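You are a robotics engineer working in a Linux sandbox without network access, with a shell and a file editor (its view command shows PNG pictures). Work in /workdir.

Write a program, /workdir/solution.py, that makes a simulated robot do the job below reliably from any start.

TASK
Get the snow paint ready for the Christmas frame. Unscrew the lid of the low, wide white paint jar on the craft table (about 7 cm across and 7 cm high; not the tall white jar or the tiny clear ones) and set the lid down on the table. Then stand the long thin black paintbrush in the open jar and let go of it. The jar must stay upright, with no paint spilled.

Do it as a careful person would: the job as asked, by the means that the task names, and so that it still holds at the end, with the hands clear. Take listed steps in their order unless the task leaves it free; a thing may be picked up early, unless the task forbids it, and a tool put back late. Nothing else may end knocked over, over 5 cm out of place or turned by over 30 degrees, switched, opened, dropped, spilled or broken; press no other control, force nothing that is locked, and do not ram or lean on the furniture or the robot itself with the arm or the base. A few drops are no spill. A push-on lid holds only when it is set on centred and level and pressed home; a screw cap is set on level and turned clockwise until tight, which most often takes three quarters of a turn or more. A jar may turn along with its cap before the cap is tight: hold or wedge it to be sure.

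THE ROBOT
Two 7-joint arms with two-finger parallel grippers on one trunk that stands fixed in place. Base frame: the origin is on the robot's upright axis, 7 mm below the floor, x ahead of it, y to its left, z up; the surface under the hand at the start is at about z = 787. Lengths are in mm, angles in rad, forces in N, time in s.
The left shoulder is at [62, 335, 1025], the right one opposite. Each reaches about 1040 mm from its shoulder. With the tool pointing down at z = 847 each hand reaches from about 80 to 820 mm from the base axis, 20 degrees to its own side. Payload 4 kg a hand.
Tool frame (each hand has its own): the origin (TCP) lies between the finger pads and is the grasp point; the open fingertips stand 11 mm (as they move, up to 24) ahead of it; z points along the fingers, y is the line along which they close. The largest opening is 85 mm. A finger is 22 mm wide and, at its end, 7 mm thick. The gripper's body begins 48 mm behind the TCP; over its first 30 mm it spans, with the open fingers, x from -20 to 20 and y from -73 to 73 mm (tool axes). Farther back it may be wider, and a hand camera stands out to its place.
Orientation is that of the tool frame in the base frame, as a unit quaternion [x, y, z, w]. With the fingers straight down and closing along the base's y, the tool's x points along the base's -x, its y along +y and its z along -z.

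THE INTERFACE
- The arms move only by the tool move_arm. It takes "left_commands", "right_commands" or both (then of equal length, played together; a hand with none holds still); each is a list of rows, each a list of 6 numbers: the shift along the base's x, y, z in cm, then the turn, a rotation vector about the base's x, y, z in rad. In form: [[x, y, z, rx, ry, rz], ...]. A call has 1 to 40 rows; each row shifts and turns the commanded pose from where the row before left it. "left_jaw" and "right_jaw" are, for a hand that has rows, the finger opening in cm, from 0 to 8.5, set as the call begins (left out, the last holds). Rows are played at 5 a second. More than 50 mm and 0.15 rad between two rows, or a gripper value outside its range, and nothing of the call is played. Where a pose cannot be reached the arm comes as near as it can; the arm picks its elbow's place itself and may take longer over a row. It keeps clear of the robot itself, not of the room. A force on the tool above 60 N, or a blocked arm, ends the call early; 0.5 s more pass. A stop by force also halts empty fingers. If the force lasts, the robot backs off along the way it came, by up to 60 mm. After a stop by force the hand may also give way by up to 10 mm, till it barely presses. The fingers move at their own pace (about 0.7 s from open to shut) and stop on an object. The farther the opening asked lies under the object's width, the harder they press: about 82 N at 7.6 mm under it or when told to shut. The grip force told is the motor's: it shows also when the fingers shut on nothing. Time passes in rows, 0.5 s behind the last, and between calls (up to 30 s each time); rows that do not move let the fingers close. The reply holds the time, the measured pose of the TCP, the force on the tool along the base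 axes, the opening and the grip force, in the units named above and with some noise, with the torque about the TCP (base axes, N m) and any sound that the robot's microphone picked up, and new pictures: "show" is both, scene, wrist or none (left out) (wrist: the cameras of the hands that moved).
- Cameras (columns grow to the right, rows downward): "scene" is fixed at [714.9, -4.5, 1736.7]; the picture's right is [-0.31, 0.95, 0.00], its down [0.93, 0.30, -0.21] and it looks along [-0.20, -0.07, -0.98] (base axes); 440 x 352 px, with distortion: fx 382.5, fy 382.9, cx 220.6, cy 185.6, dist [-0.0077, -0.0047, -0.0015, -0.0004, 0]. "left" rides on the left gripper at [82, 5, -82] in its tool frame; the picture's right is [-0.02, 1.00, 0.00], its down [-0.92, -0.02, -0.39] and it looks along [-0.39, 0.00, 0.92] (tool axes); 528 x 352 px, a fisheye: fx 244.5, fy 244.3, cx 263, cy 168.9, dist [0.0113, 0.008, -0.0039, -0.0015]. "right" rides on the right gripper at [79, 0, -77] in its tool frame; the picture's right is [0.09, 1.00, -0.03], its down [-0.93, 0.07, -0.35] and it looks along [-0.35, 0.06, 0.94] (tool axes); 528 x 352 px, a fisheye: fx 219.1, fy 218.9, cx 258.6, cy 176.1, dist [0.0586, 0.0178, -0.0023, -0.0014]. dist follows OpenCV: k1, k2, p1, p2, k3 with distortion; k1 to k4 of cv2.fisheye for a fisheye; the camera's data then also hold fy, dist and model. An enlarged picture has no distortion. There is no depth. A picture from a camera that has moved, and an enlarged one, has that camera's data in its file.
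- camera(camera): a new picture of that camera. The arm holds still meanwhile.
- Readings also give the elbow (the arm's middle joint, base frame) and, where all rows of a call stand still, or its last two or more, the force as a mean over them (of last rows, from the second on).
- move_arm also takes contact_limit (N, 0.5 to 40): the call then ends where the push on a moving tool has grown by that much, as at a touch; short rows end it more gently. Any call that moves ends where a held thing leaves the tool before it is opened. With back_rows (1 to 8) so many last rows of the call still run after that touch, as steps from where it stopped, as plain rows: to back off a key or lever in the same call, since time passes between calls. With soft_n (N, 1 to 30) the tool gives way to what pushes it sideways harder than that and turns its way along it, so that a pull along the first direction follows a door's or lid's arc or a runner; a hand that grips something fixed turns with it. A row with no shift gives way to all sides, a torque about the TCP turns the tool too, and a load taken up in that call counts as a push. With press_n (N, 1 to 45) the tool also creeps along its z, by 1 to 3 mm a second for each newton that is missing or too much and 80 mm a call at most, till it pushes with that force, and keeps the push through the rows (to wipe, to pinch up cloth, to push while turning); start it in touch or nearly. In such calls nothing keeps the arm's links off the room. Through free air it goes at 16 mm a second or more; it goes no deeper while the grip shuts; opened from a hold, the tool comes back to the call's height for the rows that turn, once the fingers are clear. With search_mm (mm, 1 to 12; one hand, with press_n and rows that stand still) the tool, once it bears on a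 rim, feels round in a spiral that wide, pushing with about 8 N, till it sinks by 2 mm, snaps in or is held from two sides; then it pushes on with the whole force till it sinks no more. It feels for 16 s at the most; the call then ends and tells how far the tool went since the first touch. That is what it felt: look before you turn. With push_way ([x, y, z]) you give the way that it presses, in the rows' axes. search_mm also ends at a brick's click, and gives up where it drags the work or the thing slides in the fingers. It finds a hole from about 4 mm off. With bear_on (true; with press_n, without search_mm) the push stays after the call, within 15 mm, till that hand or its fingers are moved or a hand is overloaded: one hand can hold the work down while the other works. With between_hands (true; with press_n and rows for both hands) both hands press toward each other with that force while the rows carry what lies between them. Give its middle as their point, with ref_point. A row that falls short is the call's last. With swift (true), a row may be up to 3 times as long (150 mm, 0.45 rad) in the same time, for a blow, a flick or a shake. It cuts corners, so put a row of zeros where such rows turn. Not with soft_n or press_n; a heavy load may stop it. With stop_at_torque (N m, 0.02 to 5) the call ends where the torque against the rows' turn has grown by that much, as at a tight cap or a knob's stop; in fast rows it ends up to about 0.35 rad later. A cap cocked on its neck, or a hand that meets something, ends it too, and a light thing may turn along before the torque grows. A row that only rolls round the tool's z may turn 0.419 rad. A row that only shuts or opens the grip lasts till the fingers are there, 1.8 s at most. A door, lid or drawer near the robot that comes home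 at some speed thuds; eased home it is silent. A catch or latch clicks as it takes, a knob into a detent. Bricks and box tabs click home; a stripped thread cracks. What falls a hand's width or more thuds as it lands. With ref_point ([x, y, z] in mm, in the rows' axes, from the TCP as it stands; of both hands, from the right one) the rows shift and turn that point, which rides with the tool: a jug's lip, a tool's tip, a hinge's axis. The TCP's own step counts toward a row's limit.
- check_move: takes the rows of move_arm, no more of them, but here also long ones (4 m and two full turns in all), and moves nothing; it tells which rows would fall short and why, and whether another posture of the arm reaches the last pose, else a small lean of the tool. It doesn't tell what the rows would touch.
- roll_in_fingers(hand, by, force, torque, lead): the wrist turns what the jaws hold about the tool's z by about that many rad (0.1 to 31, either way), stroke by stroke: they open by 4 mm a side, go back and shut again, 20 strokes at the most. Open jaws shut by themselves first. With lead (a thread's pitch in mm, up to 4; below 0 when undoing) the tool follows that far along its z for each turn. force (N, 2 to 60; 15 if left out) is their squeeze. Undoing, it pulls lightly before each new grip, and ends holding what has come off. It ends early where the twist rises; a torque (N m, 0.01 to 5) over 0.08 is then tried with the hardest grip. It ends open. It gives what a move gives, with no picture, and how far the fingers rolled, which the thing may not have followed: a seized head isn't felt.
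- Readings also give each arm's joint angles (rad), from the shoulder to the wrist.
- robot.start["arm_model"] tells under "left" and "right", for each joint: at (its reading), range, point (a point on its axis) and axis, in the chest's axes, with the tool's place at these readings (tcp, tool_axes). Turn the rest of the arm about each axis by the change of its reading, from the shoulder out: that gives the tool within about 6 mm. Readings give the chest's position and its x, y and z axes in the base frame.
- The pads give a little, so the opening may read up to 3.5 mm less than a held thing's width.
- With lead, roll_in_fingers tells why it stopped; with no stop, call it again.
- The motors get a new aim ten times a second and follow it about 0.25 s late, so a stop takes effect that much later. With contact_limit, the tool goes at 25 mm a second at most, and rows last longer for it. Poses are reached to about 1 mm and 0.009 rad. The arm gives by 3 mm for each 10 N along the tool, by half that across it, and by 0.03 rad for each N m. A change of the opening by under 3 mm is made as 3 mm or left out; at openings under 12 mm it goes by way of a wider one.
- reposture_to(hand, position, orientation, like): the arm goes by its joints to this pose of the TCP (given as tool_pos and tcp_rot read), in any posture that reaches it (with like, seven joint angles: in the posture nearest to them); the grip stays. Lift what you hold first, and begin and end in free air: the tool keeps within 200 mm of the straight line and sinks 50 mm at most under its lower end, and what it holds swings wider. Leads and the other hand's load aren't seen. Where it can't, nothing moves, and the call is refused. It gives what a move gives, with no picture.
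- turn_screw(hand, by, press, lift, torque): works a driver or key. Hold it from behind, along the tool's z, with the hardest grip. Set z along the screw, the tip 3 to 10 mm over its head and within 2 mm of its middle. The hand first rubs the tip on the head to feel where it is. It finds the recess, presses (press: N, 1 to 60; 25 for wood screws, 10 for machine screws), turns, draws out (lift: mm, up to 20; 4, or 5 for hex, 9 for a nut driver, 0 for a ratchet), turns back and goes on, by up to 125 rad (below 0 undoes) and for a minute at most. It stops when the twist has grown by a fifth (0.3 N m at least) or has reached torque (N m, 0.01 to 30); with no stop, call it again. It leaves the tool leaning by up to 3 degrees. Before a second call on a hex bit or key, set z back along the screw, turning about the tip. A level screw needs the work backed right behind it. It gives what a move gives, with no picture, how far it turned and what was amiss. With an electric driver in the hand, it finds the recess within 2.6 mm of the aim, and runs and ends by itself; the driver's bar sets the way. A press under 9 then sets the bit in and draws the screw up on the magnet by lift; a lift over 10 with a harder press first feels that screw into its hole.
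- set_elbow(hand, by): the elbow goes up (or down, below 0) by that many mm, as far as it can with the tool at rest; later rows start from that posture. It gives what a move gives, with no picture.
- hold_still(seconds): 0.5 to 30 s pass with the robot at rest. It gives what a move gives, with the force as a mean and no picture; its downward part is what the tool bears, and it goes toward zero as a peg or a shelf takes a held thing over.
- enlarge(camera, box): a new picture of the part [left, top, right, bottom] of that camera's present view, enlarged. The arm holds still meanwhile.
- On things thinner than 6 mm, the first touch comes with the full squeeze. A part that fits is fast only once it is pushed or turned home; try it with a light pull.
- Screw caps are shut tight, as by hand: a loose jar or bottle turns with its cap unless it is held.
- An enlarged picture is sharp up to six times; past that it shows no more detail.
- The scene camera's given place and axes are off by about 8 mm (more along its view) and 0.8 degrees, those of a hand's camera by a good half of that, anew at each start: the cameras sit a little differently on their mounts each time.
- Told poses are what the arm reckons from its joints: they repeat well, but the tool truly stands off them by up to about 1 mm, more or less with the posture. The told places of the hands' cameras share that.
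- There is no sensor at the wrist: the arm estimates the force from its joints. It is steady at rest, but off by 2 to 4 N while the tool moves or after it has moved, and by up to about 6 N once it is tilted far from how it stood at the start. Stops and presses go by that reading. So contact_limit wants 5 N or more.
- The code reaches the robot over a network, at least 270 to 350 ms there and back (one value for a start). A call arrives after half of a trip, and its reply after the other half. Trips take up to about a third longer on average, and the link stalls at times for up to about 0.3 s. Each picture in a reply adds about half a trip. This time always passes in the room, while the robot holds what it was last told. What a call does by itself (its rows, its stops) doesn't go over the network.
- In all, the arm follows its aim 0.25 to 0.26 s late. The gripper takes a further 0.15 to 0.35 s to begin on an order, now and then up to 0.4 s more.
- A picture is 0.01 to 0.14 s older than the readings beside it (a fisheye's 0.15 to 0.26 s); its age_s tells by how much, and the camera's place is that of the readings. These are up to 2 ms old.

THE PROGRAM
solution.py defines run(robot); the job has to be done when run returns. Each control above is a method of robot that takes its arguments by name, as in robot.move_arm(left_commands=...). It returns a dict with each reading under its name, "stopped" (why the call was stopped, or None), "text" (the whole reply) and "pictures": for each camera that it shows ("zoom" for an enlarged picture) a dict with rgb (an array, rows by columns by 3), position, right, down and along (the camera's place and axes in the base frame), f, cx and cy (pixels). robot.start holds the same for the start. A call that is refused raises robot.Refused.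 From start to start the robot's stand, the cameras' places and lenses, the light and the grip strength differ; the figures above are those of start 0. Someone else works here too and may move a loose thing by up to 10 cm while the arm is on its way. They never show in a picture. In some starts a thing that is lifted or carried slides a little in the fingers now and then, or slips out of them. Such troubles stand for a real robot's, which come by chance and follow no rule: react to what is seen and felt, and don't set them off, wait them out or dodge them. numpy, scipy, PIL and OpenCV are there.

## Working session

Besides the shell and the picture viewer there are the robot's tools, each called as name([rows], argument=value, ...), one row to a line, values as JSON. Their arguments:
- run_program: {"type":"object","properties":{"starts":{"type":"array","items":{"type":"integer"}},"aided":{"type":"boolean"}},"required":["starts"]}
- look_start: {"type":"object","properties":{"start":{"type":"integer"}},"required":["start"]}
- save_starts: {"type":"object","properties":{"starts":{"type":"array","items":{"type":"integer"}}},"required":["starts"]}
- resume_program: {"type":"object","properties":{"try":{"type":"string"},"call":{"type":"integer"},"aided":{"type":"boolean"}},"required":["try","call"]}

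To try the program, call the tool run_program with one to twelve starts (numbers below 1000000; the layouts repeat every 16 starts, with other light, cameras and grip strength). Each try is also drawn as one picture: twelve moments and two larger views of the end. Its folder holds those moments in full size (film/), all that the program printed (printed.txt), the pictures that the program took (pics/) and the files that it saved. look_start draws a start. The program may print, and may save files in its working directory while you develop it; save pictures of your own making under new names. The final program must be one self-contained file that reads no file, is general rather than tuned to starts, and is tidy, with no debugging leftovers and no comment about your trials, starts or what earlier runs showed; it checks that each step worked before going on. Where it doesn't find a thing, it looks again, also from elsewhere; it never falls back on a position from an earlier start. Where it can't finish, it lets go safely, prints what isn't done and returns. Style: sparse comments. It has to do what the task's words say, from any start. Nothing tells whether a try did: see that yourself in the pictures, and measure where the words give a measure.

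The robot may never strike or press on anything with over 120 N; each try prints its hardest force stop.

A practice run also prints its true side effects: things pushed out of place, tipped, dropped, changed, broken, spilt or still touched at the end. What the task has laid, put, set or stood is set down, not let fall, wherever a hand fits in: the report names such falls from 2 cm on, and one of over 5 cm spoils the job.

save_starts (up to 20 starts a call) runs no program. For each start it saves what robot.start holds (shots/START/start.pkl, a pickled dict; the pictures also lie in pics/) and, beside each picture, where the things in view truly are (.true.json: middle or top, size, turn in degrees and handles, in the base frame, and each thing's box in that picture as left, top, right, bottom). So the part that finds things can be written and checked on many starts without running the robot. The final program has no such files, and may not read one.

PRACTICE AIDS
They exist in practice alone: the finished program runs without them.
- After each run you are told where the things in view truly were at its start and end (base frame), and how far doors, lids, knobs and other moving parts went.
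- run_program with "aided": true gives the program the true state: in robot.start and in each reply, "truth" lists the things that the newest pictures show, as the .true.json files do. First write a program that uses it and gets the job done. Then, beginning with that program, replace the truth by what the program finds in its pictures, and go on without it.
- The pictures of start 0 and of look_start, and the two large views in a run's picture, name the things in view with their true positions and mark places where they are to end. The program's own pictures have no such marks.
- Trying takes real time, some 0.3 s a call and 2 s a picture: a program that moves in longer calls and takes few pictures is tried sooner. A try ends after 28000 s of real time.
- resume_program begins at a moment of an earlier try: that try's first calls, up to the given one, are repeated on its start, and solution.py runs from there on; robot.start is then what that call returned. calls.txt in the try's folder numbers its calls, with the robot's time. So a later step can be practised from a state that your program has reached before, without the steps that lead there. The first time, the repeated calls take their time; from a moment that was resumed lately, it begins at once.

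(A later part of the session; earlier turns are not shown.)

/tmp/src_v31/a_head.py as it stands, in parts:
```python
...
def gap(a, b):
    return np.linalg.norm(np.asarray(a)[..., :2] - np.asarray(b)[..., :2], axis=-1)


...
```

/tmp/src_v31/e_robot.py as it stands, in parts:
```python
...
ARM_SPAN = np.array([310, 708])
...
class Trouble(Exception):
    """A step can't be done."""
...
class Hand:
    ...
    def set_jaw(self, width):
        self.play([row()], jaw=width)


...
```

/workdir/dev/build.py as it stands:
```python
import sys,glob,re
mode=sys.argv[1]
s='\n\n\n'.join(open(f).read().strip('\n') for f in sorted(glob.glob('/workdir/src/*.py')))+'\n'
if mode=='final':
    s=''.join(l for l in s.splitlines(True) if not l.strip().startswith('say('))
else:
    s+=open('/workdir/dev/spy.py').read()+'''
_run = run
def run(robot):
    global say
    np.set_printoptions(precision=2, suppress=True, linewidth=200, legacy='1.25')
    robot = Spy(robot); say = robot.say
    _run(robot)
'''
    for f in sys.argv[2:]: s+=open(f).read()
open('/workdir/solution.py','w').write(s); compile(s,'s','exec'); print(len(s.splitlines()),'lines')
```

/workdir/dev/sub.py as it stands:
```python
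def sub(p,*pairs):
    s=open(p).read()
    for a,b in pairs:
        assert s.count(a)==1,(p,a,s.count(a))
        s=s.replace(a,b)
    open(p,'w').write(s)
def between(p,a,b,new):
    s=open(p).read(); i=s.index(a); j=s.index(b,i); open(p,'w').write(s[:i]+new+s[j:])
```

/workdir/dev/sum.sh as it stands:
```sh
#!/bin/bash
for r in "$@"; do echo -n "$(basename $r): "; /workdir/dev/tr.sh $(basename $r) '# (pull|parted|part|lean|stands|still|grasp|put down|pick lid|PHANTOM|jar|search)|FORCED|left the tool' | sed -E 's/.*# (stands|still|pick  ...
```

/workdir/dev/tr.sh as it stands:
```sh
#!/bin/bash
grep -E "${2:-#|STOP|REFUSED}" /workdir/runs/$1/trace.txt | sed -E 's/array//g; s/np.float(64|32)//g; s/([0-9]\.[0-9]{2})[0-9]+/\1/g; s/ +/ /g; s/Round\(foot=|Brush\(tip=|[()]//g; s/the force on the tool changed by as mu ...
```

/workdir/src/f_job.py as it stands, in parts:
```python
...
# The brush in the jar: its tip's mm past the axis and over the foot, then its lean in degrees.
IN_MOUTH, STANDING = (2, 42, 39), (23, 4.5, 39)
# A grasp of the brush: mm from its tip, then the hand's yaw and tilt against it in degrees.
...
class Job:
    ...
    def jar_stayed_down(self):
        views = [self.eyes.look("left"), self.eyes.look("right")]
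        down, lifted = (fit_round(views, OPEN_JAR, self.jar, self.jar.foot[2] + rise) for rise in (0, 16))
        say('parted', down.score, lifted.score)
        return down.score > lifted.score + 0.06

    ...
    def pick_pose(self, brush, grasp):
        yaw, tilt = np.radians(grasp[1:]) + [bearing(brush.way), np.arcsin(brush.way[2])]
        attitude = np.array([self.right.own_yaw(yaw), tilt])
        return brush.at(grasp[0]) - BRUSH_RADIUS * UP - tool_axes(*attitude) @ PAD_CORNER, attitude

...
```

```bash
cd /workdir && dev/sum.sh runs/035_start12 | cut -c1-1200; grep -h reposture runs/035_*/trace.txt | sed -E 's/ F\[.*g[0-9.]+ / /' | tail -8; echo; echo natural losses:; grep -l "left the tool" runs/0{13,14,15,29,30,31,32,33,34,35}_*/trace.txt | while read f; do grep -H "left the tool" $f | sed -E 's/ F\[.*Mz[^ ]*//; s/right hand.*//; s/runs.//; s/.trace.txt//' | cut -c1-150; done; ls -d runs/0{13,14,15,29,30,31,32,33,34,35}_* | wc -l
```

```text
035_start12: search 0.98;jar 0.96;PHANTOM shut [54.71 71.65 0. ] {'shut': 1, 'open': 1, 'brush': 2};jar 0.20;search 0.96;jar 0.96;jar 0.95;jar 0.91;0.30;0.20;0.0;0.0;6.5;parted 0.47 0.35;put True;F 0.58 2;grasp 94, 0, 42 None;PHANTOM brush [28.53 9.27 0. ];F 0.04 34;front 0.42 36;rear 0.23 33;lean [87.66 67.32] 0.34 0.05;stands 0.13;F 0.58 2;grasp 94, 0, 42 None;F 0.33 4;F 0.23 1;F 0.1 3;PHANTOM open [42.85 48.39 0. ];jar 0.07;search 0.98;jar 0.84;F 0.36 3;still 0.91;jar 0.91;lean [147.82 48.41] 0.90 0.34;stands 0.55;jar 0.75;F 0.07 7;still 0.86;jar 0.93;lean [161.57 40.68] 1.04 0.64;stands 0.82;
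6 reposture_to t=34.5 L [528.0,-23.1,881.0] q[0.8,1.0,0.6,2.3,0.6,-1.6,-0.4]
101 reposture_to t=202.8 R [610.9,-145.8,942.7] q[-0.1,0.9,-1.0,1.1,0.7,1.5,-0.8]
4 reposture_to t=24.4 R [544.0,-194.8,948.9] q[0.0,0.6,-0.4,1.4,0.2,1.2,-1.5]
6 reposture_to t=35.3 L [473.4,-62.0,889.3] q[0.8,0.9,0.5,2.3,0.7,-1.5,-0.3]
100 reposture_to t=204.2 R [544.2,-192.4,944.9] q[-0.2,0.7,-0.8,1.4,0.5,1.2,-0.7]
4 reposture_to t=24.8 R [577.9,-51.5,956.7] q[0.4,0.7,-0.2,1.1,0.1,1.3,-1.6]
6 reposture_to t=36.5 L [505.5,79.4,895.6] q[0.3,0.9,0.5,2.3,1.1,-1.6,-0.1]
96 reposture_to t=197.2 R [572.4,-52.6,956.5] q[0.2,0.8,-0.8,1.1,0.6,1.4,-0.8]

natural losses:
015_start30:71 move_arm t=139.4 R [778.5,14.7,891.6] o0.0 g39.7 q[0.3,0.9,-0.4,1.2,1.0,0.4,-0.9] STOP stopped in row 6 (
015_start30:99 move_arm t=184.8 R [775.4,14.3,891.0] o0.0 g34.6 q[0.3,0.9,-0.4,1.3,1.0,0.4,-0.9] STOP stopped in row 6 (
029_start1:110 move_arm t=189.6 R [502.7,-37.2,892.6] o0.0 g29.2 q[0.5,0.6,-0.2,1.6,0.4,0.9,-1.2] STOP stopped in row 6 (
032_start11:131 move_arm t=229.8 R [562.1,-57.9,881.3] o0.0 g27.0 q[0.6,0.9,0.4,1.1,-0.4,1.4,-0.5] STOP stopped in row 1 (
032_start9:60 move_arm t=130.9 R [640.0,-107.9,857.6] o53.6 g1.0 q[0.3,0.9,-0.2,1.1,0.2,1.2,-0.9] STOP stopped in row 10 (
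034_start12:139 move_arm t=249.8 R [762.4,4.1,869.4] o0.0 g39.9 q[3.0,-1.3,1.8,1.4,1.9,1.0,-1.2] STOP stopped in row 5 (
64
```

```bash
cd /workdir && for r in 035_start12 034_start7 035_start7; do dev/tr.sh $r '# (jar|held|still)|TRUTH (fine|snow paint jar \[)|move_arm' | grep -m1 -B2 -A11 '# held' | sed -E 's/ Mz.* o/ o/; s/ g[0-9.]+ q.*//; s/move_arm //' | cut -c1-140; echo; done
```

```text
 TRUTH fine paintbrush [532.0, -111.0, 843.0] -24.0 13 [839.0, 847.0]
 # jar [ 610.52, -147.08, 772.75], scale=0.99, score=0.84
 # held [ 612.71, -147.08, 842.42], way=[ 0.91, -0.41, 0.02], score=0.35 [61.89, 0. , 84.92], way=[0.75, 0. , 0.66], score=0.35
132 t=248.5 R [568.8,-129.8,908.2] F[0.5,-0.2,-1.4] o6.4
 TRUTH fine paintbrush [561.0, -127.0, 885.0] -24.0 53 [812.0, 958.0]
133 t=251.2 R [589.7,-136.9,870.5] F[-0.9,-0.4,2.0] o6.4
 TRUTH fine paintbrush [582.0, -134.0, 847.0] -25.0 53 [774.0, 921.0]
 # still [ 611.12, -147.35, 772.7 ], scale=1.00, score=0.91 [ 0.96 0.46 -0.83]
138 t=254.9 R [589.5,-136.7,871.0] F[-0.7,-0.3,2.1] o14.1
 TRUTH fine paintbrush [581.0, -129.0, 844.0] -30.0 46 [780.0, 908.0]
139 t=256.3 R [589.5,-136.7,871.0] F[-0.7,-0.5,2.5] o44.8
140 t=258.5 R [589.0,-136.2,963.0] F[0.7,-0.2,-1.6] o44.8
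 # jar [ 611.29, -146.94, 772.9 ], scale=0.99, score=0.91
148 t=264.0 R [561.1,-115.5,954.3] F[0.2,-0.8,-1.4] o44.8

 TRUTH fine paintbrush [487.0, -33.0, 861.0] -14.0 5 [857.0, 864.0]
 # jar [572.35, -54.07, 787.33], scale=0.99, score=0.76
 # held [572.56, -53.61, 859.49], way=[ 0.97, -0.24, 0.01], score=0.29 [59.52, 0. , 84.92], way=[ 0.75, -0. , 0.66], score=0.29
126 t=244.0 R [531.9,-42.9,922.7] F[-0.5,-0.1,-0.2] o6.5
 TRUTH fine paintbrush [523.0, -41.0, 899.0] -15.0 52 [826.0, 972.0]
127 t=246.9 R [551.0,-49.0,886.1] F[-2.1,0.5,-1.1] o6.5
 TRUTH fine paintbrush [542.0, -47.0, 862.0] -14.0 52 [789.0, 935.0]
 # still [572.07, -53.88, 787.77], scale=1.00, score=0.78 [-0.55 -0.17 0.56]
132 t=250.7 R [551.2,-48.8,886.0] F[-2.0,0.2,-1.4] o14.0
 TRUTH fine paintbrush [538.0, -47.0, 860.0] -11.0 43 [796.0, 923.0]
133 t=252.4 R [551.2,-48.8,886.0] F[-1.9,0.2,-1.4] o44.8
134 t=254.7 R [551.1,-48.8,978.6] F[-0.9,1.5,-0.7] o44.8
 # jar [572.18, -53.79, 787.62], scale=0.99, score=0.79
142 t=261.1 R [514.3,-43.1,968.4] F[-0.1,0.8,1.1] o44.8

 TRUTH fine paintbrush [486.0, -31.0, 860.0] -14.0 14 [856.0, 864.0]
 # jar [572.46, -53.85, 787.63], scale=0.99, score=0.76
 # held [572.05, -52.31, 858.99], way=[ 0.97, -0.24, -0.02], score=0.28 [59.75, 0. , 84.18], way=[0.73, 0. , 0.68], score=0.28
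127 t=243.9 R [529.8,-43.7,922.2] F[-0.5,0.1,-0.4] o6.5
 TRUTH fine paintbrush [521.0, -41.0, 898.0] -14.0 51 [827.0, 970.0]
128 t=246.6 R [549.0,-48.5,883.7] F[-1.5,-0.4,0.8] o6.5
 TRUTH snow paint jar [572.0, -53.0, 816.0] -82.0 0 [787.0, 844.0]
 TRUTH fine paintbrush [540.0, -46.0, 860.0] -14.0 51 [789.0, 931.0]
 # still [571.28, -53.63, 787.72], scale=1.00, score=0.76 [-0.1 -0.53 -0.31]
133 t=250.9 R [548.7,-48.5,883.7] F[-2.0,-0.4,0.0] o14.0
134 t=252.5 R [548.7,-48.5,883.8] F[-1.9,-0.4,0.0] o44.8
135 t=254.7 R [548.3,-48.6,977.8] F[-0.4,1.3,-1.0] o44.8
 # jar [571.22, -53.68, 787.58], scale=0.99, score=0.80
143 t=261.5 R [449.1,-299.6,1047.5] F[-0.8,0.7,0.7] o44.8
```

```bash
cd /workdir && PYTHONPATH=dev python3 - <<'E'
from sub import *
sub('src/f_job.py',("(2, 42, 39), (23, 4.5, 39)","(2, 42, 40.5), (23, 4.5, 40.5)"),("lifted.score + 0.06","lifted.score + 0.04"))
E
cat > dev/faults.py <<'E'

# development only: forced faults, chosen by the jar's place
_Job = Job
class Job(_Job):
    pulls = 0
    @property
    def mode(s):
        if not hasattr(s, '_mode'): s._mode = min(MODES, key=lambda m: gap(MODES[m], s.jar.foot)); print('mode', s._mode)
        return s._mode
    def lid_lifts_off(s):
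        s.pulls += 1
        if s.mode == 'slide' and s.pulls in (1, 3):
            play = s.right.play
            def once(rows, **kw):
                del s.right.play; jaw = s.left.jaw; s.left.set_jaw(73); r = play(rows, **kw)
                if s.pulls == 1: s.left.set_jaw(jaw)
                return r
            s.right.play = once
        if s.mode == 'jar' and s.pulls == 2: raise Trouble('forced')
        return super().lid_lifts_off()
    def bring_jar_in_reach(s):
        if s.mode == 'reach': ARM_SPAN[1] = 615
        super().bring_jar_in_reach(); ARM_SPAN[1] = 708
    def free_spot(s, *a):
        if s.mode == 'lid': raise Trouble('forced')
        return super().free_spot(*a)
    def sight_held(s, held):
        if s.mode == 'brush': raise Trouble('forced')
        return super().sight_held(held)
    def choose_grasp(s, brush):
        if s.mode in ('reach', 'slide') and not s.tight_places:
            s.tight_places += [s.pick_pose(brush, (g, 0, 42))[0] for g in ((94, 125) if s.mode == 'reach' else (94,))]
        return super().choose_grasp(brush)
MODES = {'slide': (601, -104), 'reach': (660, -124), 'jar': (577, -66), 'lid': (545, -193), 'brush': (613, -146)}
E
python3 dev/build.py dev dev/faults.py
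```

```text
1067 lines
```

run_program(starts=[3,10,5,2,12], aided=true)

```text
start 3: the program ran to its end; ended at 207 s after 111 calls; force stops 0; side effects: none; picture: runs/036_start3/film.png
truly, at the start (base frame, mm): snow paint jar middle [601.0, -104.0, 813.0], turned -113.0 degrees; fine paintbrush middle [795.0, 68.0, 788.0], turned 17.0 degrees; snow paint jar lid middle [601.0, -104.0, 843.0], turned -113.0 degrees; soft dusting brush middle [592.0, -293.0, 790.0], turned -49.0 degrees; flat paintbrush middle [679.0, -264.0, 789.0], turned -81.0 degrees; small sorting dish middle [764.0, -190.0, 798.0], turned -111.0 degrees; sponge middle [775.0, -370.0, 801.0]; paste spatula middle [815.0, 9.0, 792.0], turned -152.0 degrees; clear wrapper middle [734.0, 95.0, 790.0], its own corners [[700.0, 102.0, 785.0], [706.0, 77.0, 785.0], [767.0, 95.0, 785.0], [764.0, 110.0, 785.0]], 72% lying open
truly, at the end (base frame, mm): snow paint jar middle [602.0, -105.0, 813.0], turned -113.0 degrees; fine paintbrush middle [571.0, -93.0, 856.0], turned -19.0 degrees; fox card middle [699.0, 423.0, 785.0], turned -41.0 degrees; clear wrapper middle [734.0, 95.0, 790.0], its own corners [[700.0, 102.0, 785.0], [706.0, 77.0, 785.0], [767.0, 95.0, 785.0], [764.0, 110.0, 785.0]], 72% lying open; frosted paper sprig middle [782.0, 421.0, 785.0], turned 40.0 degrees; paper deer cutout middle [803.0, 400.0, 786.0], turned 18.0 degrees; snow paint jar lid middle [494.0, -152.0, 793.0], turned -72.0 degrees; soft dusting brush middle [592.0, -293.0, 790.0], turned -49.0 degrees; Christmas frame middle [868.0, 233.0, 799.0], turned -92.0 degrees; paper hat cutout middle [761.0, 500.0, 786.0], turned 96.0 degrees; paper baubles cutout middle [810.0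, 475.0, 786.0], turned -136.0 degrees; flat paintbrush middle [679.0, -264.0, 789.0], turned -81.0 degrees; paste spatula middle [815.0, 9.0, 792.0], turned -152.0 degrees; paper poinsettia middle [801.0, 514.0, 785.0], turned 57.0 degrees; foam tape roll middle [792.0, 579.0, 789.0], turned -95.0 degrees; sponge middle [775.0, -370.0, 801.0]
mode slide
Done: the lid lies on the table and the brush stands in the jar.

start 10: the program ran to its end; ended at 192 s after 106 calls; force stops 0; side effects: none; picture: runs/036_start10/film.png
truly, at the start (base frame, mm): snow paint jar middle [660.0, -124.0, 799.0], turned -94.0 degrees; fine paintbrush middle [852.0, 82.0, 773.0], turned 18.0 degrees; snow paint jar lid middle [660.0, -124.0, 829.0], turned -94.0 degrees; soft dusting brush middle [676.0, -314.0, 776.0], turned -71.0 degrees; sponge middle [776.0, -378.0, 786.0]; flat paintbrush middle [771.0, -211.0, 775.0], turned -144.0 degrees
truly, at the end (base frame, mm): snow paint jar middle [623.0, -138.0, 799.0], turned -95.0 degrees; fine paintbrush middle [592.0, -126.0, 843.0], turned -24.0 degrees; clear wrapper middle [790.0, 108.0, 776.0], its own corners [[756.0, 115.0, 770.0], [762.0, 90.0, 770.0], [823.0, 108.0, 770.0], [820.0, 123.0, 771.0]], 72% lying open; snow paint jar lid middle [515.0, -182.0, 778.0], turned -55.0 degrees; frosted paper sprig middle [834.0, 434.0, 770.0], turned 41.0 degrees; paper deer cutout middle [855.0, 414.0, 771.0], turned 19.0 degrees; paste spatula middle [872.0, 23.0, 777.0], turned -151.0 degrees; fox card middle [802.0, 475.0, 771.0], turned -24.0 degrees; Christmas frame middle [922.0, 248.0, 785.0], turned -91.0 degrees; soft dusting brush middle [676.0, -314.0, 776.0], turned -71.0 degrees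; paper hat cutout middle [812.0, 514.0, 771.0], turned 97.0 degrees; paper leaf middle [885.0, 456.0, 771.0], turned -40.0 degrees; paper baubles cutout middle [861.0, 489.0, 772.0], turned -135.0 degrees; paper leaf sprig middle [917.0, 420.0, 771.0], turned -73.0 degrees; plywood sledge shape middle [848.0, 525.0, 773.0], turned 65.0 degrees; small sorting dish middle [801.0, -104.0, 783.0], turned -109.0 degrees
mode reach
Done: the lid lies on the table and the brush stands in the jar.

start 5: the program ran to its end; ended at 89 s after 40 calls; force stops 0; side effects: none; picture: runs/036_start5/film.png
truly, at the start (base frame, mm): snow paint jar middle [577.0, -66.0, 806.0], turned -89.0 degrees; fine paintbrush middle [774.0, 149.0, 781.0], turned 24.0 degrees; snow paint jar lid middle [577.0, -66.0, 836.0], turned -89.0 degrees; soft dusting brush middle [616.0, -233.0, 783.0], turned -75.0 degrees; flat paintbrush middle [683.0, -212.0, 782.0], turned -88.0 degrees; clear wrapper middle [710.0, 169.0, 783.0], its own corners [[676.0, 172.0, 778.0], [684.0, 148.0, 778.0], [742.0, 172.0, 778.0], [738.0, 187.0, 778.0]], 72% lying open
truly, at the end (base frame, mm): snow paint jar middle [576.0, -67.0, 806.0], turned -89.0 degrees; fine paintbrush middle [774.0, 149.0, 781.0], turned 24.0 degrees; snow paint jar lid middle [576.0, -67.0, 838.0], turned 70.0 degrees; clear wrapper middle [710.0, 169.0, 783.0], its own corners [[676.0, 172.0, 778.0], [684.0, 148.0, 778.0], [742.0, 172.0, 778.0], [738.0, 187.0, 778.0]], 72% lying open; paste spatula middle [800.0, 92.0, 785.0], turned -146.0 degrees; soft dusting brush middle [616.0, -233.0, 783.0], turned -75.0 degrees; flat paintbrush middle [683.0, -212.0, 782.0], turned -88.0 degrees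; small sorting dish middle [781.0, -125.0, 790.0], turned -47.0 degrees; sponge middle [784.0, -331.0, 794.0]; Christmas frame middle [828.0, 321.0, 792.0], turned -85.0 degrees; craft glue tube middle [942.0, 72.0, 787.0], turned 92.0 degrees; holly leaf middle [946.0, 136.0, 780.0], turned -89.0 degrees; small pine cone middle [959.0, 103.0, 787.0], turned -89.0 degrees
mode jar
Not done: unscrew the lid, set the lid down, stand the brush in the jar (forced).

start 2: the program ran to its end; ended at 130 s after 60 calls; force stops 0; side effects: none; picture: runs/036_start2/film.png
truly, at the start (base frame, mm): snow paint jar middle [545.0, -193.0, 803.0], turned -97.0 degrees; fine paintbrush middle [755.0, -8.0, 778.0], turned 17.0 degrees; snow paint jar lid middle [545.0, -193.0, 833.0], turned -97.0 degrees; soft dusting brush middle [543.0, -357.0, 780.0], turned -73.0 degrees; flat paintbrush middle [630.0, -348.0, 779.0], turned -88.0 degrees; clear wrapper middle [693.0, 19.0, 780.0], its own corners [[660.0, 27.0, 775.0], [665.0, 2.0, 775.0], [726.0, 19.0, 775.0], [723.0, 34.0, 775.0]], 72% lying open; small sorting dish middle [754.0, -293.0, 787.0], turned -36.0 degrees; sponge middle [729.0, -427.0, 791.0]; fox card middle [681.0, 330.0, 775.0], turned 117.0 degrees
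truly, at the end (base frame, mm): snow paint jar middle [543.0, -193.0, 803.0], turned -97.0 degrees; fine paintbrush middle [755.0, -8.0, 778.0], turned 17.0 degrees; snow paint jar lid middle [543.0, -193.0, 837.0], turned -136.0 degrees; fox card middle [681.0, 330.0, 775.0], turned 117.0 degrees; clear wrapper middle [693.0, 19.0, 780.0], its own corners [[660.0, 27.0, 775.0], [665.0, 2.0, 775.0], [726.0, 19.0, 775.0], [723.0, 34.0, 775.0]], 72% lying open; soft dusting brush middle [543.0, -357.0, 780.0], turned -73.0 degrees; frosted paper sprig middle [742.0, 345.0, 775.0], turned 40.0 degrees; paper deer cutout middle [763.0, 325.0, 776.0], turned 18.0 degrees; flat paintbrush middle [630.0, -348.0, 779.0], turned -88.0 degrees; Christmas frame middle [828.0, 157.0, 789.0], turned -92.0 degrees; paste spatula middle [774.0, -67.0, 782.0], turned -152.0 degrees; paper baubles cutout middle [770.0, 399.0, 776.0], turned -136.0 degrees; snow flake jar lid middle [845.0, 340.0, 781.0], turned -154.0 degrees; sponge middle [729.0, -427.0, 791.0]; small sorting dish middle [754.0, -293.0, 787.0], turned -36.0 degrees; paper reindeer cutout middle [823.0, 386.0, 776.0], turned 142.0 degrees
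mode lid
Not done: set the lid down, stand the brush in the jar (forced).

start 12: the program ran to its end; ended at 232 s after 124 calls; force stops 0; side effects: none; picture: runs/036_start12/film.png
truly, at the start (base frame, mm): snow paint jar middle [613.0, -146.0, 800.0], turned -111.0 degrees; fine paintbrush middle [803.0, 17.0, 775.0], turned 18.0 degrees; snow paint jar lid middle [613.0, -146.0, 830.0], turned -111.0 degrees; clear wrapper middle [741.0, 43.0, 777.0], its own corners [[707.0, 50.0, 772.0], [713.0, 25.0, 772.0], [774.0, 44.0, 772.0], [771.0, 58.0, 772.0]], 72% lying open; paste spatula middle [823.0, -42.0, 779.0], turned -151.0 degrees
truly, at the end (base frame, mm): snow paint jar middle [612.0, -146.0, 800.0], turned -110.0 degrees; fine paintbrush middle [801.0, 18.0, 775.0], turned 19.0 degrees; fox card middle [717.0, 381.0, 773.0], turned -7.0 degrees; clear wrapper middle [741.0, 43.0, 777.0], its own corners [[707.0, 50.0, 772.0], [713.0, 25.0, 772.0], [774.0, 44.0, 772.0], [771.0, 58.0, 772.0]], 72% lying open; snow paint jar lid middle [501.0, -187.0, 780.0], turned -68.0 degrees; frosted paper sprig middle [785.0, 370.0, 772.0], turned 41.0 degrees; paper deer cutout middle [807.0, 350.0, 773.0], turned 19.0 degrees; Christmas frame middle [873.0, 183.0, 786.0], turned -91.0 degrees; paper hat cutout middle [763.0, 449.0, 773.0], turned 97.0 degrees; paper leaf middle [838.0, 365.0, 773.0], turned -134.0 degrees; paper leaf middle [836.0, 392.0, 773.0], turned -40.0 degrees; paper baubles cutout middle [812.0, 424.0, 773.0], turned -135.0 degrees; paper leaf sprig middle [868.0, 355.0, 772.0], turned -73.0 degrees; plywood sledge shape middle [800.0, 460.0, 774.0], turned 65.0 degrees; paper poinsettia middle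 [803.0, 463.0, 772.0], turned 58.0 degrees; soft dusting brush middle [665.0, -385.0, 777.0], turned -89.0 degrees
mode brush
Not done: stand the brush in the jar (forced).
```

```bash
cd /workdir && wc -l src/*.py && cat src/a_head.py src/e_robot.py
```

```text
  112 src/a_head.py
   98 src/b_calib.py
   79 src/c_round.py
   95 src/d_brush.py
  153 src/e_robot.py
  447 src/f_job.py
  984 total
"""Unscrew the snow paint jar, set its lid down and stand the thin black brush in it."""
import itertools
from contextlib import suppress
from dataclasses import dataclass

import cv2
import numpy as np
from scipy import ndimage
from scipy.optimize import least_squares
from scipy.spatial.transform import Rotation

UP = np.array([0.0, 0.0, 1.0])
EAST, NORTH = np.eye(3)[:2]


def unit(v):
    return v / np.maximum(np.linalg.norm(v, axis=-1, keepdims=True), 1e-9)


def heading(yaw):
    return np.stack([np.cos(yaw), np.sin(yaw), np.zeros_like(yaw)], -1)


def bearing(v):
    return float(np.arctan2(v[1], v[0]))


def wrap(angle):
    return (angle + np.pi) % (2 * np.pi) - np.pi


def gap(a, b):
    return np.linalg.norm(np.asarray(a)[..., :2] - np.asarray(b)[..., :2], axis=-1)


def grid(centre, half_u, half_v, cell, u=EAST, v=NORTH):
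    """Points on a plane: rows run along u, columns along v."""
    a, b = (np.arange(-int(h / cell), int(h / cell) + 1) * cell for h in (half_u, half_v))
    return centre + a[:, None, None] * u + b[None, :, None] * v


def blur(image, sigma):
    return cv2.GaussianBlur(image, (0, 0), sigma) if sigma > 0.3 else image


def warp(image, matrix):
    return cv2.warpAffine(image, matrix, image.shape[1::-1], borderMode=cv2.BORDER_REPLICATE)


def peak_offset(before, at, after):
    return 0.5 * (after - before) / np.maximum(2 * at - before - after, 1e-9)


class View:
    """A picture with its camera; `mount` is that camera's shared pose correction."""

    def __init__(self, picture, camera, mount):
        self.camera, self.mount = camera, mount
        self.rgb = np.asarray(picture["rgb"], np.float32)
        self.size = np.array(self.rgb.shape[1::-1])
        self.told_at = np.array(picture["position"], float)
        self.told_axes = np.array([picture[k] for k in ("right", "down", "along")], float)
        self.focal = np.array([picture["f"], picture.get("fy", picture["f"])], float)
        self.middle = np.array([picture["cx"], picture["cy"]], float)
        self.fisheye = picture.get("model") == "fisheye"
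        self.dist = np.r_[picture.get("dist", []), np.zeros(5)][:5]

    def frame(self, mount=None):
        mount = self.mount if mount is None else mount
        return (self.told_at + mount[:3] @ self.told_axes,
                Rotation.from_rotvec(mount[3:]).as_matrix() @ self.told_axes)

    @property
    def eye(self):
        return self.frame()[0]

    def local(self, points):
        eye, axes = self.frame()
        return (points - eye) @ axes.T

    def project(self, points):
        x, y, z = np.moveaxis(self.local(points), -1, 0)
        k = self.dist
        if self.fisheye:
            r = np.hypot(x, y) + 1e-9
            t = np.minimum(np.arctan2(r, z), 1.4)
            scale = t * np.polyval([k[3], k[2], k[1], k[0], 1], t * t) / r
            x, y, seen = x * scale, y * scale, t < 1.05
        else:
            x, y = x / np.maximum(z, 1), y / np.maximum(z, 1)
            r2 = x * x + y * y
            scale = np.polyval([k[4], k[1], k[0], 1], r2)
            x, y = (x * scale + 2 * k[2] * x * y + k[3] * (r2 + 2 * x * x),
                    y * scale + 2 * k[3] * x * y + k[2] * (r2 + 2 * y * y))
            seen = (z > 1) & (r2 < 4)
        return np.where(seen[..., None], np.stack([x, y], -1) * self.focal + self.middle, -1e4)

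    def sees(self, points):
        uv = self.project(points)
        return ((uv > 3) & (uv < self.size - 4)).all(-1)

    def pixel(self, point):
        """The width of a pixel in mm at that point."""
        return np.linalg.norm(point - self.eye, axis=-1) / self.focal[0]

    def sample(self, points, smooth=0.0):
        """The colours at a 2-D array of points, smoothed over so many mm."""
        uv = self.project(points).astype(np.float32)
        image = blur(self.rgb, smooth / self.pixel(points.mean((0, 1))))
        return cv2.remap(image, uv, None, cv2.INTER_LINEAR, borderMode=cv2.BORDER_REPLICATE)



CAMERAS = "scene", "left", "right"
WRIST, WIDE_OPEN = 310, 85
ARM_SPAN = np.array([310, 708])
PAD_CORNER = np.array([-11, 0, 23.6])
HAND_SHAPE = np.array([(x, y * half, z) for z, half in ((20, 22), (-20, 55), (-60, 75))
                       for x in (-15, 15) for y in np.linspace(-1, 1, 7)])
POSTURES = {"left": [0.8, 0.95, 0.6, 2.2, 0.6, -1.5, -0.5], "right": [0.1, 0.7, -0.5, 1.3, 0.4, 1.3, -1.3]}


class Trouble(Exception):
    """A step can't be done."""


def tool_axes(yaw, tilt):
    """Jaws level, fingers tilted from straight down toward the yaw."""
    ahead = heading(yaw)
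    x, z = np.cos(tilt) * ahead + np.sin(tilt) * UP, np.sin(tilt) * ahead - np.cos(tilt) * UP
    return np.column_stack([x, np.cross(z, x), z])


def row(rise=0.0, turn=0.0):
    return [0, 0, rise / 10, 0, 0, turn]


class Hand:
    """One arm and its gripper; `readings` is shared between the hands."""

    def __init__(self, robot, readings, name):
        self.robot, self.readings, self.name = robot, readings, name
        side = 1 if name == "left" else -1
        self.shoulder = np.array([62, 335 * side, 1025])
        self.middle_yaw = -0.5 * side
        self.jaw = WIDE_OPEN
        self.postured = False

    @property
    def position(self):
        return np.array(self.readings[f"{self.name}_tool_pos"], float)

    @property
    def axes(self):
        return Rotation.from_quat(self.readings[f"{self.name}_tcp_rot"]).as_matrix()

    @property
    def attitude(self):
        x, y, z = self.axes.T
        return np.array([self.own_yaw(bearing(y) + np.pi / 2), np.arctan2(x[2], -z[2])])

    @property
    def opening(self):
        return self.readings[f"{self.name}_opening"]

    @property
    def holds(self):
        return self.opening > self.jaw + 2 and self.readings[f"{self.name}_grasp_force"] > 5

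    def own_yaw(self, yaw):
        """The same heading within the wrist's range."""
        return self.middle_yaw + wrap(yaw - self.middle_yaw)

    def into_reach(self, position, attitude=(0, 0)):
        """The level shift that makes a pose neither too near for the arm nor too far."""
        wrist = position - WRIST * tool_axes(*attitude)[:, 2] - self.shoulder
        distance, limits = np.linalg.norm(wrist[:2]), np.sqrt(np.maximum(ARM_SPAN ** 2 - wrist[2] ** 2, 0))
        return (np.clip(distance, *limits) - distance) * heading(bearing(wrist))

    def rows_to(self, position, attitude, step):
        shift, swing = position - self.position, attitude - self.attitude
        roll = Rotation.from_matrix(tool_axes(*self.attitude).T @ self.axes).as_rotvec()
        count = int(max(np.linalg.norm(shift) / step, (np.linalg.norm(swing) + np.linalg.norm(roll)) / 0.13)) + 1
        frames = [Rotation.from_matrix(tool_axes(*attitude - rest * swing)) * Rotation.from_rotvec(rest * roll)
                  for rest in np.linspace(1, 0, count + 1)]
        return [np.r_[shift / count / 10, (b * a.inv()).as_rotvec()].tolist() for a, b in zip(frames, frames[1:])]

    def reaches(self, position, attitude):
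        rows = self.rows_to(position, attitude, 50)[:40]
        return "every row is in reach" in self.robot.check_move(**{f"{self.name}_commands": rows})["text"]

    def play(self, rows, jaw=None, **options):
        """Play the rows; False if a touch or a lost grip stopped them."""
        if jaw is not None:
            self.jaw = float(min(jaw, WIDE_OPEN))
            options[f"{self.name}_jaw"] = self.jaw / 10
        for first in range(0, len(rows), 40):
            self.readings.update(self.robot.move_arm(**{f"{self.name}_commands": rows[first:first + 40]}, **options))
            if self.readings["stopped"]:
                return False
        return True

    def go(self, position, attitude=None, step=35, **options):
        """Move straight to a pose; False if the tool didn't get there."""
        attitude = self.attitude if attitude is None else np.array(attitude)
        return (self.play(self.rows_to(position, attitude, step), **options)
                and np.linalg.norm(self.position - position) < 5 and np.abs(wrap(self.attitude - attitude)).max() < 0.06)

    def travel(self, position, attitude, **options):
        """Like go, through free air; the first time it also gives the arm its working posture."""
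        if not self.postured:
            with suppress(self.robot.Refused):
                self.readings.update(self.robot.reposture_to(
                    hand=self.name, position=position.tolist(), like=POSTURES[self.name],
                    orientation=Rotation.from_matrix(tool_axes(*attitude)).as_quat().tolist()))
                self.postured = True
        return self.go(position, attitude, **options)

    def rise_to(self, height):
        return self.position[2] > height - 5 or self.go(np.r_[self.position[:2], height], step=15)

    def lower_to_touch(self, height):
        self.go(np.r_[self.position[:2], height], step=2, contact_limit=6)

    def set_jaw(self, width):
        self.play([row()], jaw=width)


class Eyes:
    """The cameras, and what they tell of the table."""

    def __init__(self, robot):
        self.robot = robot
        self.mounts = {camera: np.zeros(6) for camera in CAMERAS}
        self.overview = [self.view(robot.start, camera) for camera in CAMERAS]
        self.middle = np.array([600, 0, rough_table_height(self.overview)])
        self.table_points = None

    @property
    def table(self):
        return self.middle[2]

    def view(self, reply, camera):
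        pictures = reply["pictures"]
        return View(pictures.get("zoom") or pictures[camera], camera, self.mounts[camera])

    def look(self, camera):
        return self.view(self.robot.camera(camera=camera), camera)

    def look_at(self, camera, point, radius):
        wide = self.look(camera)
        half = radius / wide.pixel(point)
        if half > 150 or not wide.sees(point):
            return wide
        middle = np.clip(wide.project(point), half, wide.size - half)
        box = np.r_[middle - half, middle + half].astype(int).tolist()
        return self.view(self.robot.enlarge(camera=camera, box=box), camera)

    def measure_table(self, more_views, reaches):
        for reach in reaches:
            points = calibrate(self.overview + more_views, self.mounts, self.middle, reach)
            if len(points) < 20:
                raise Trouble("the cameras don't agree on the table top")
            self.table_points, self.middle[2] = points, points[0, 2]
```

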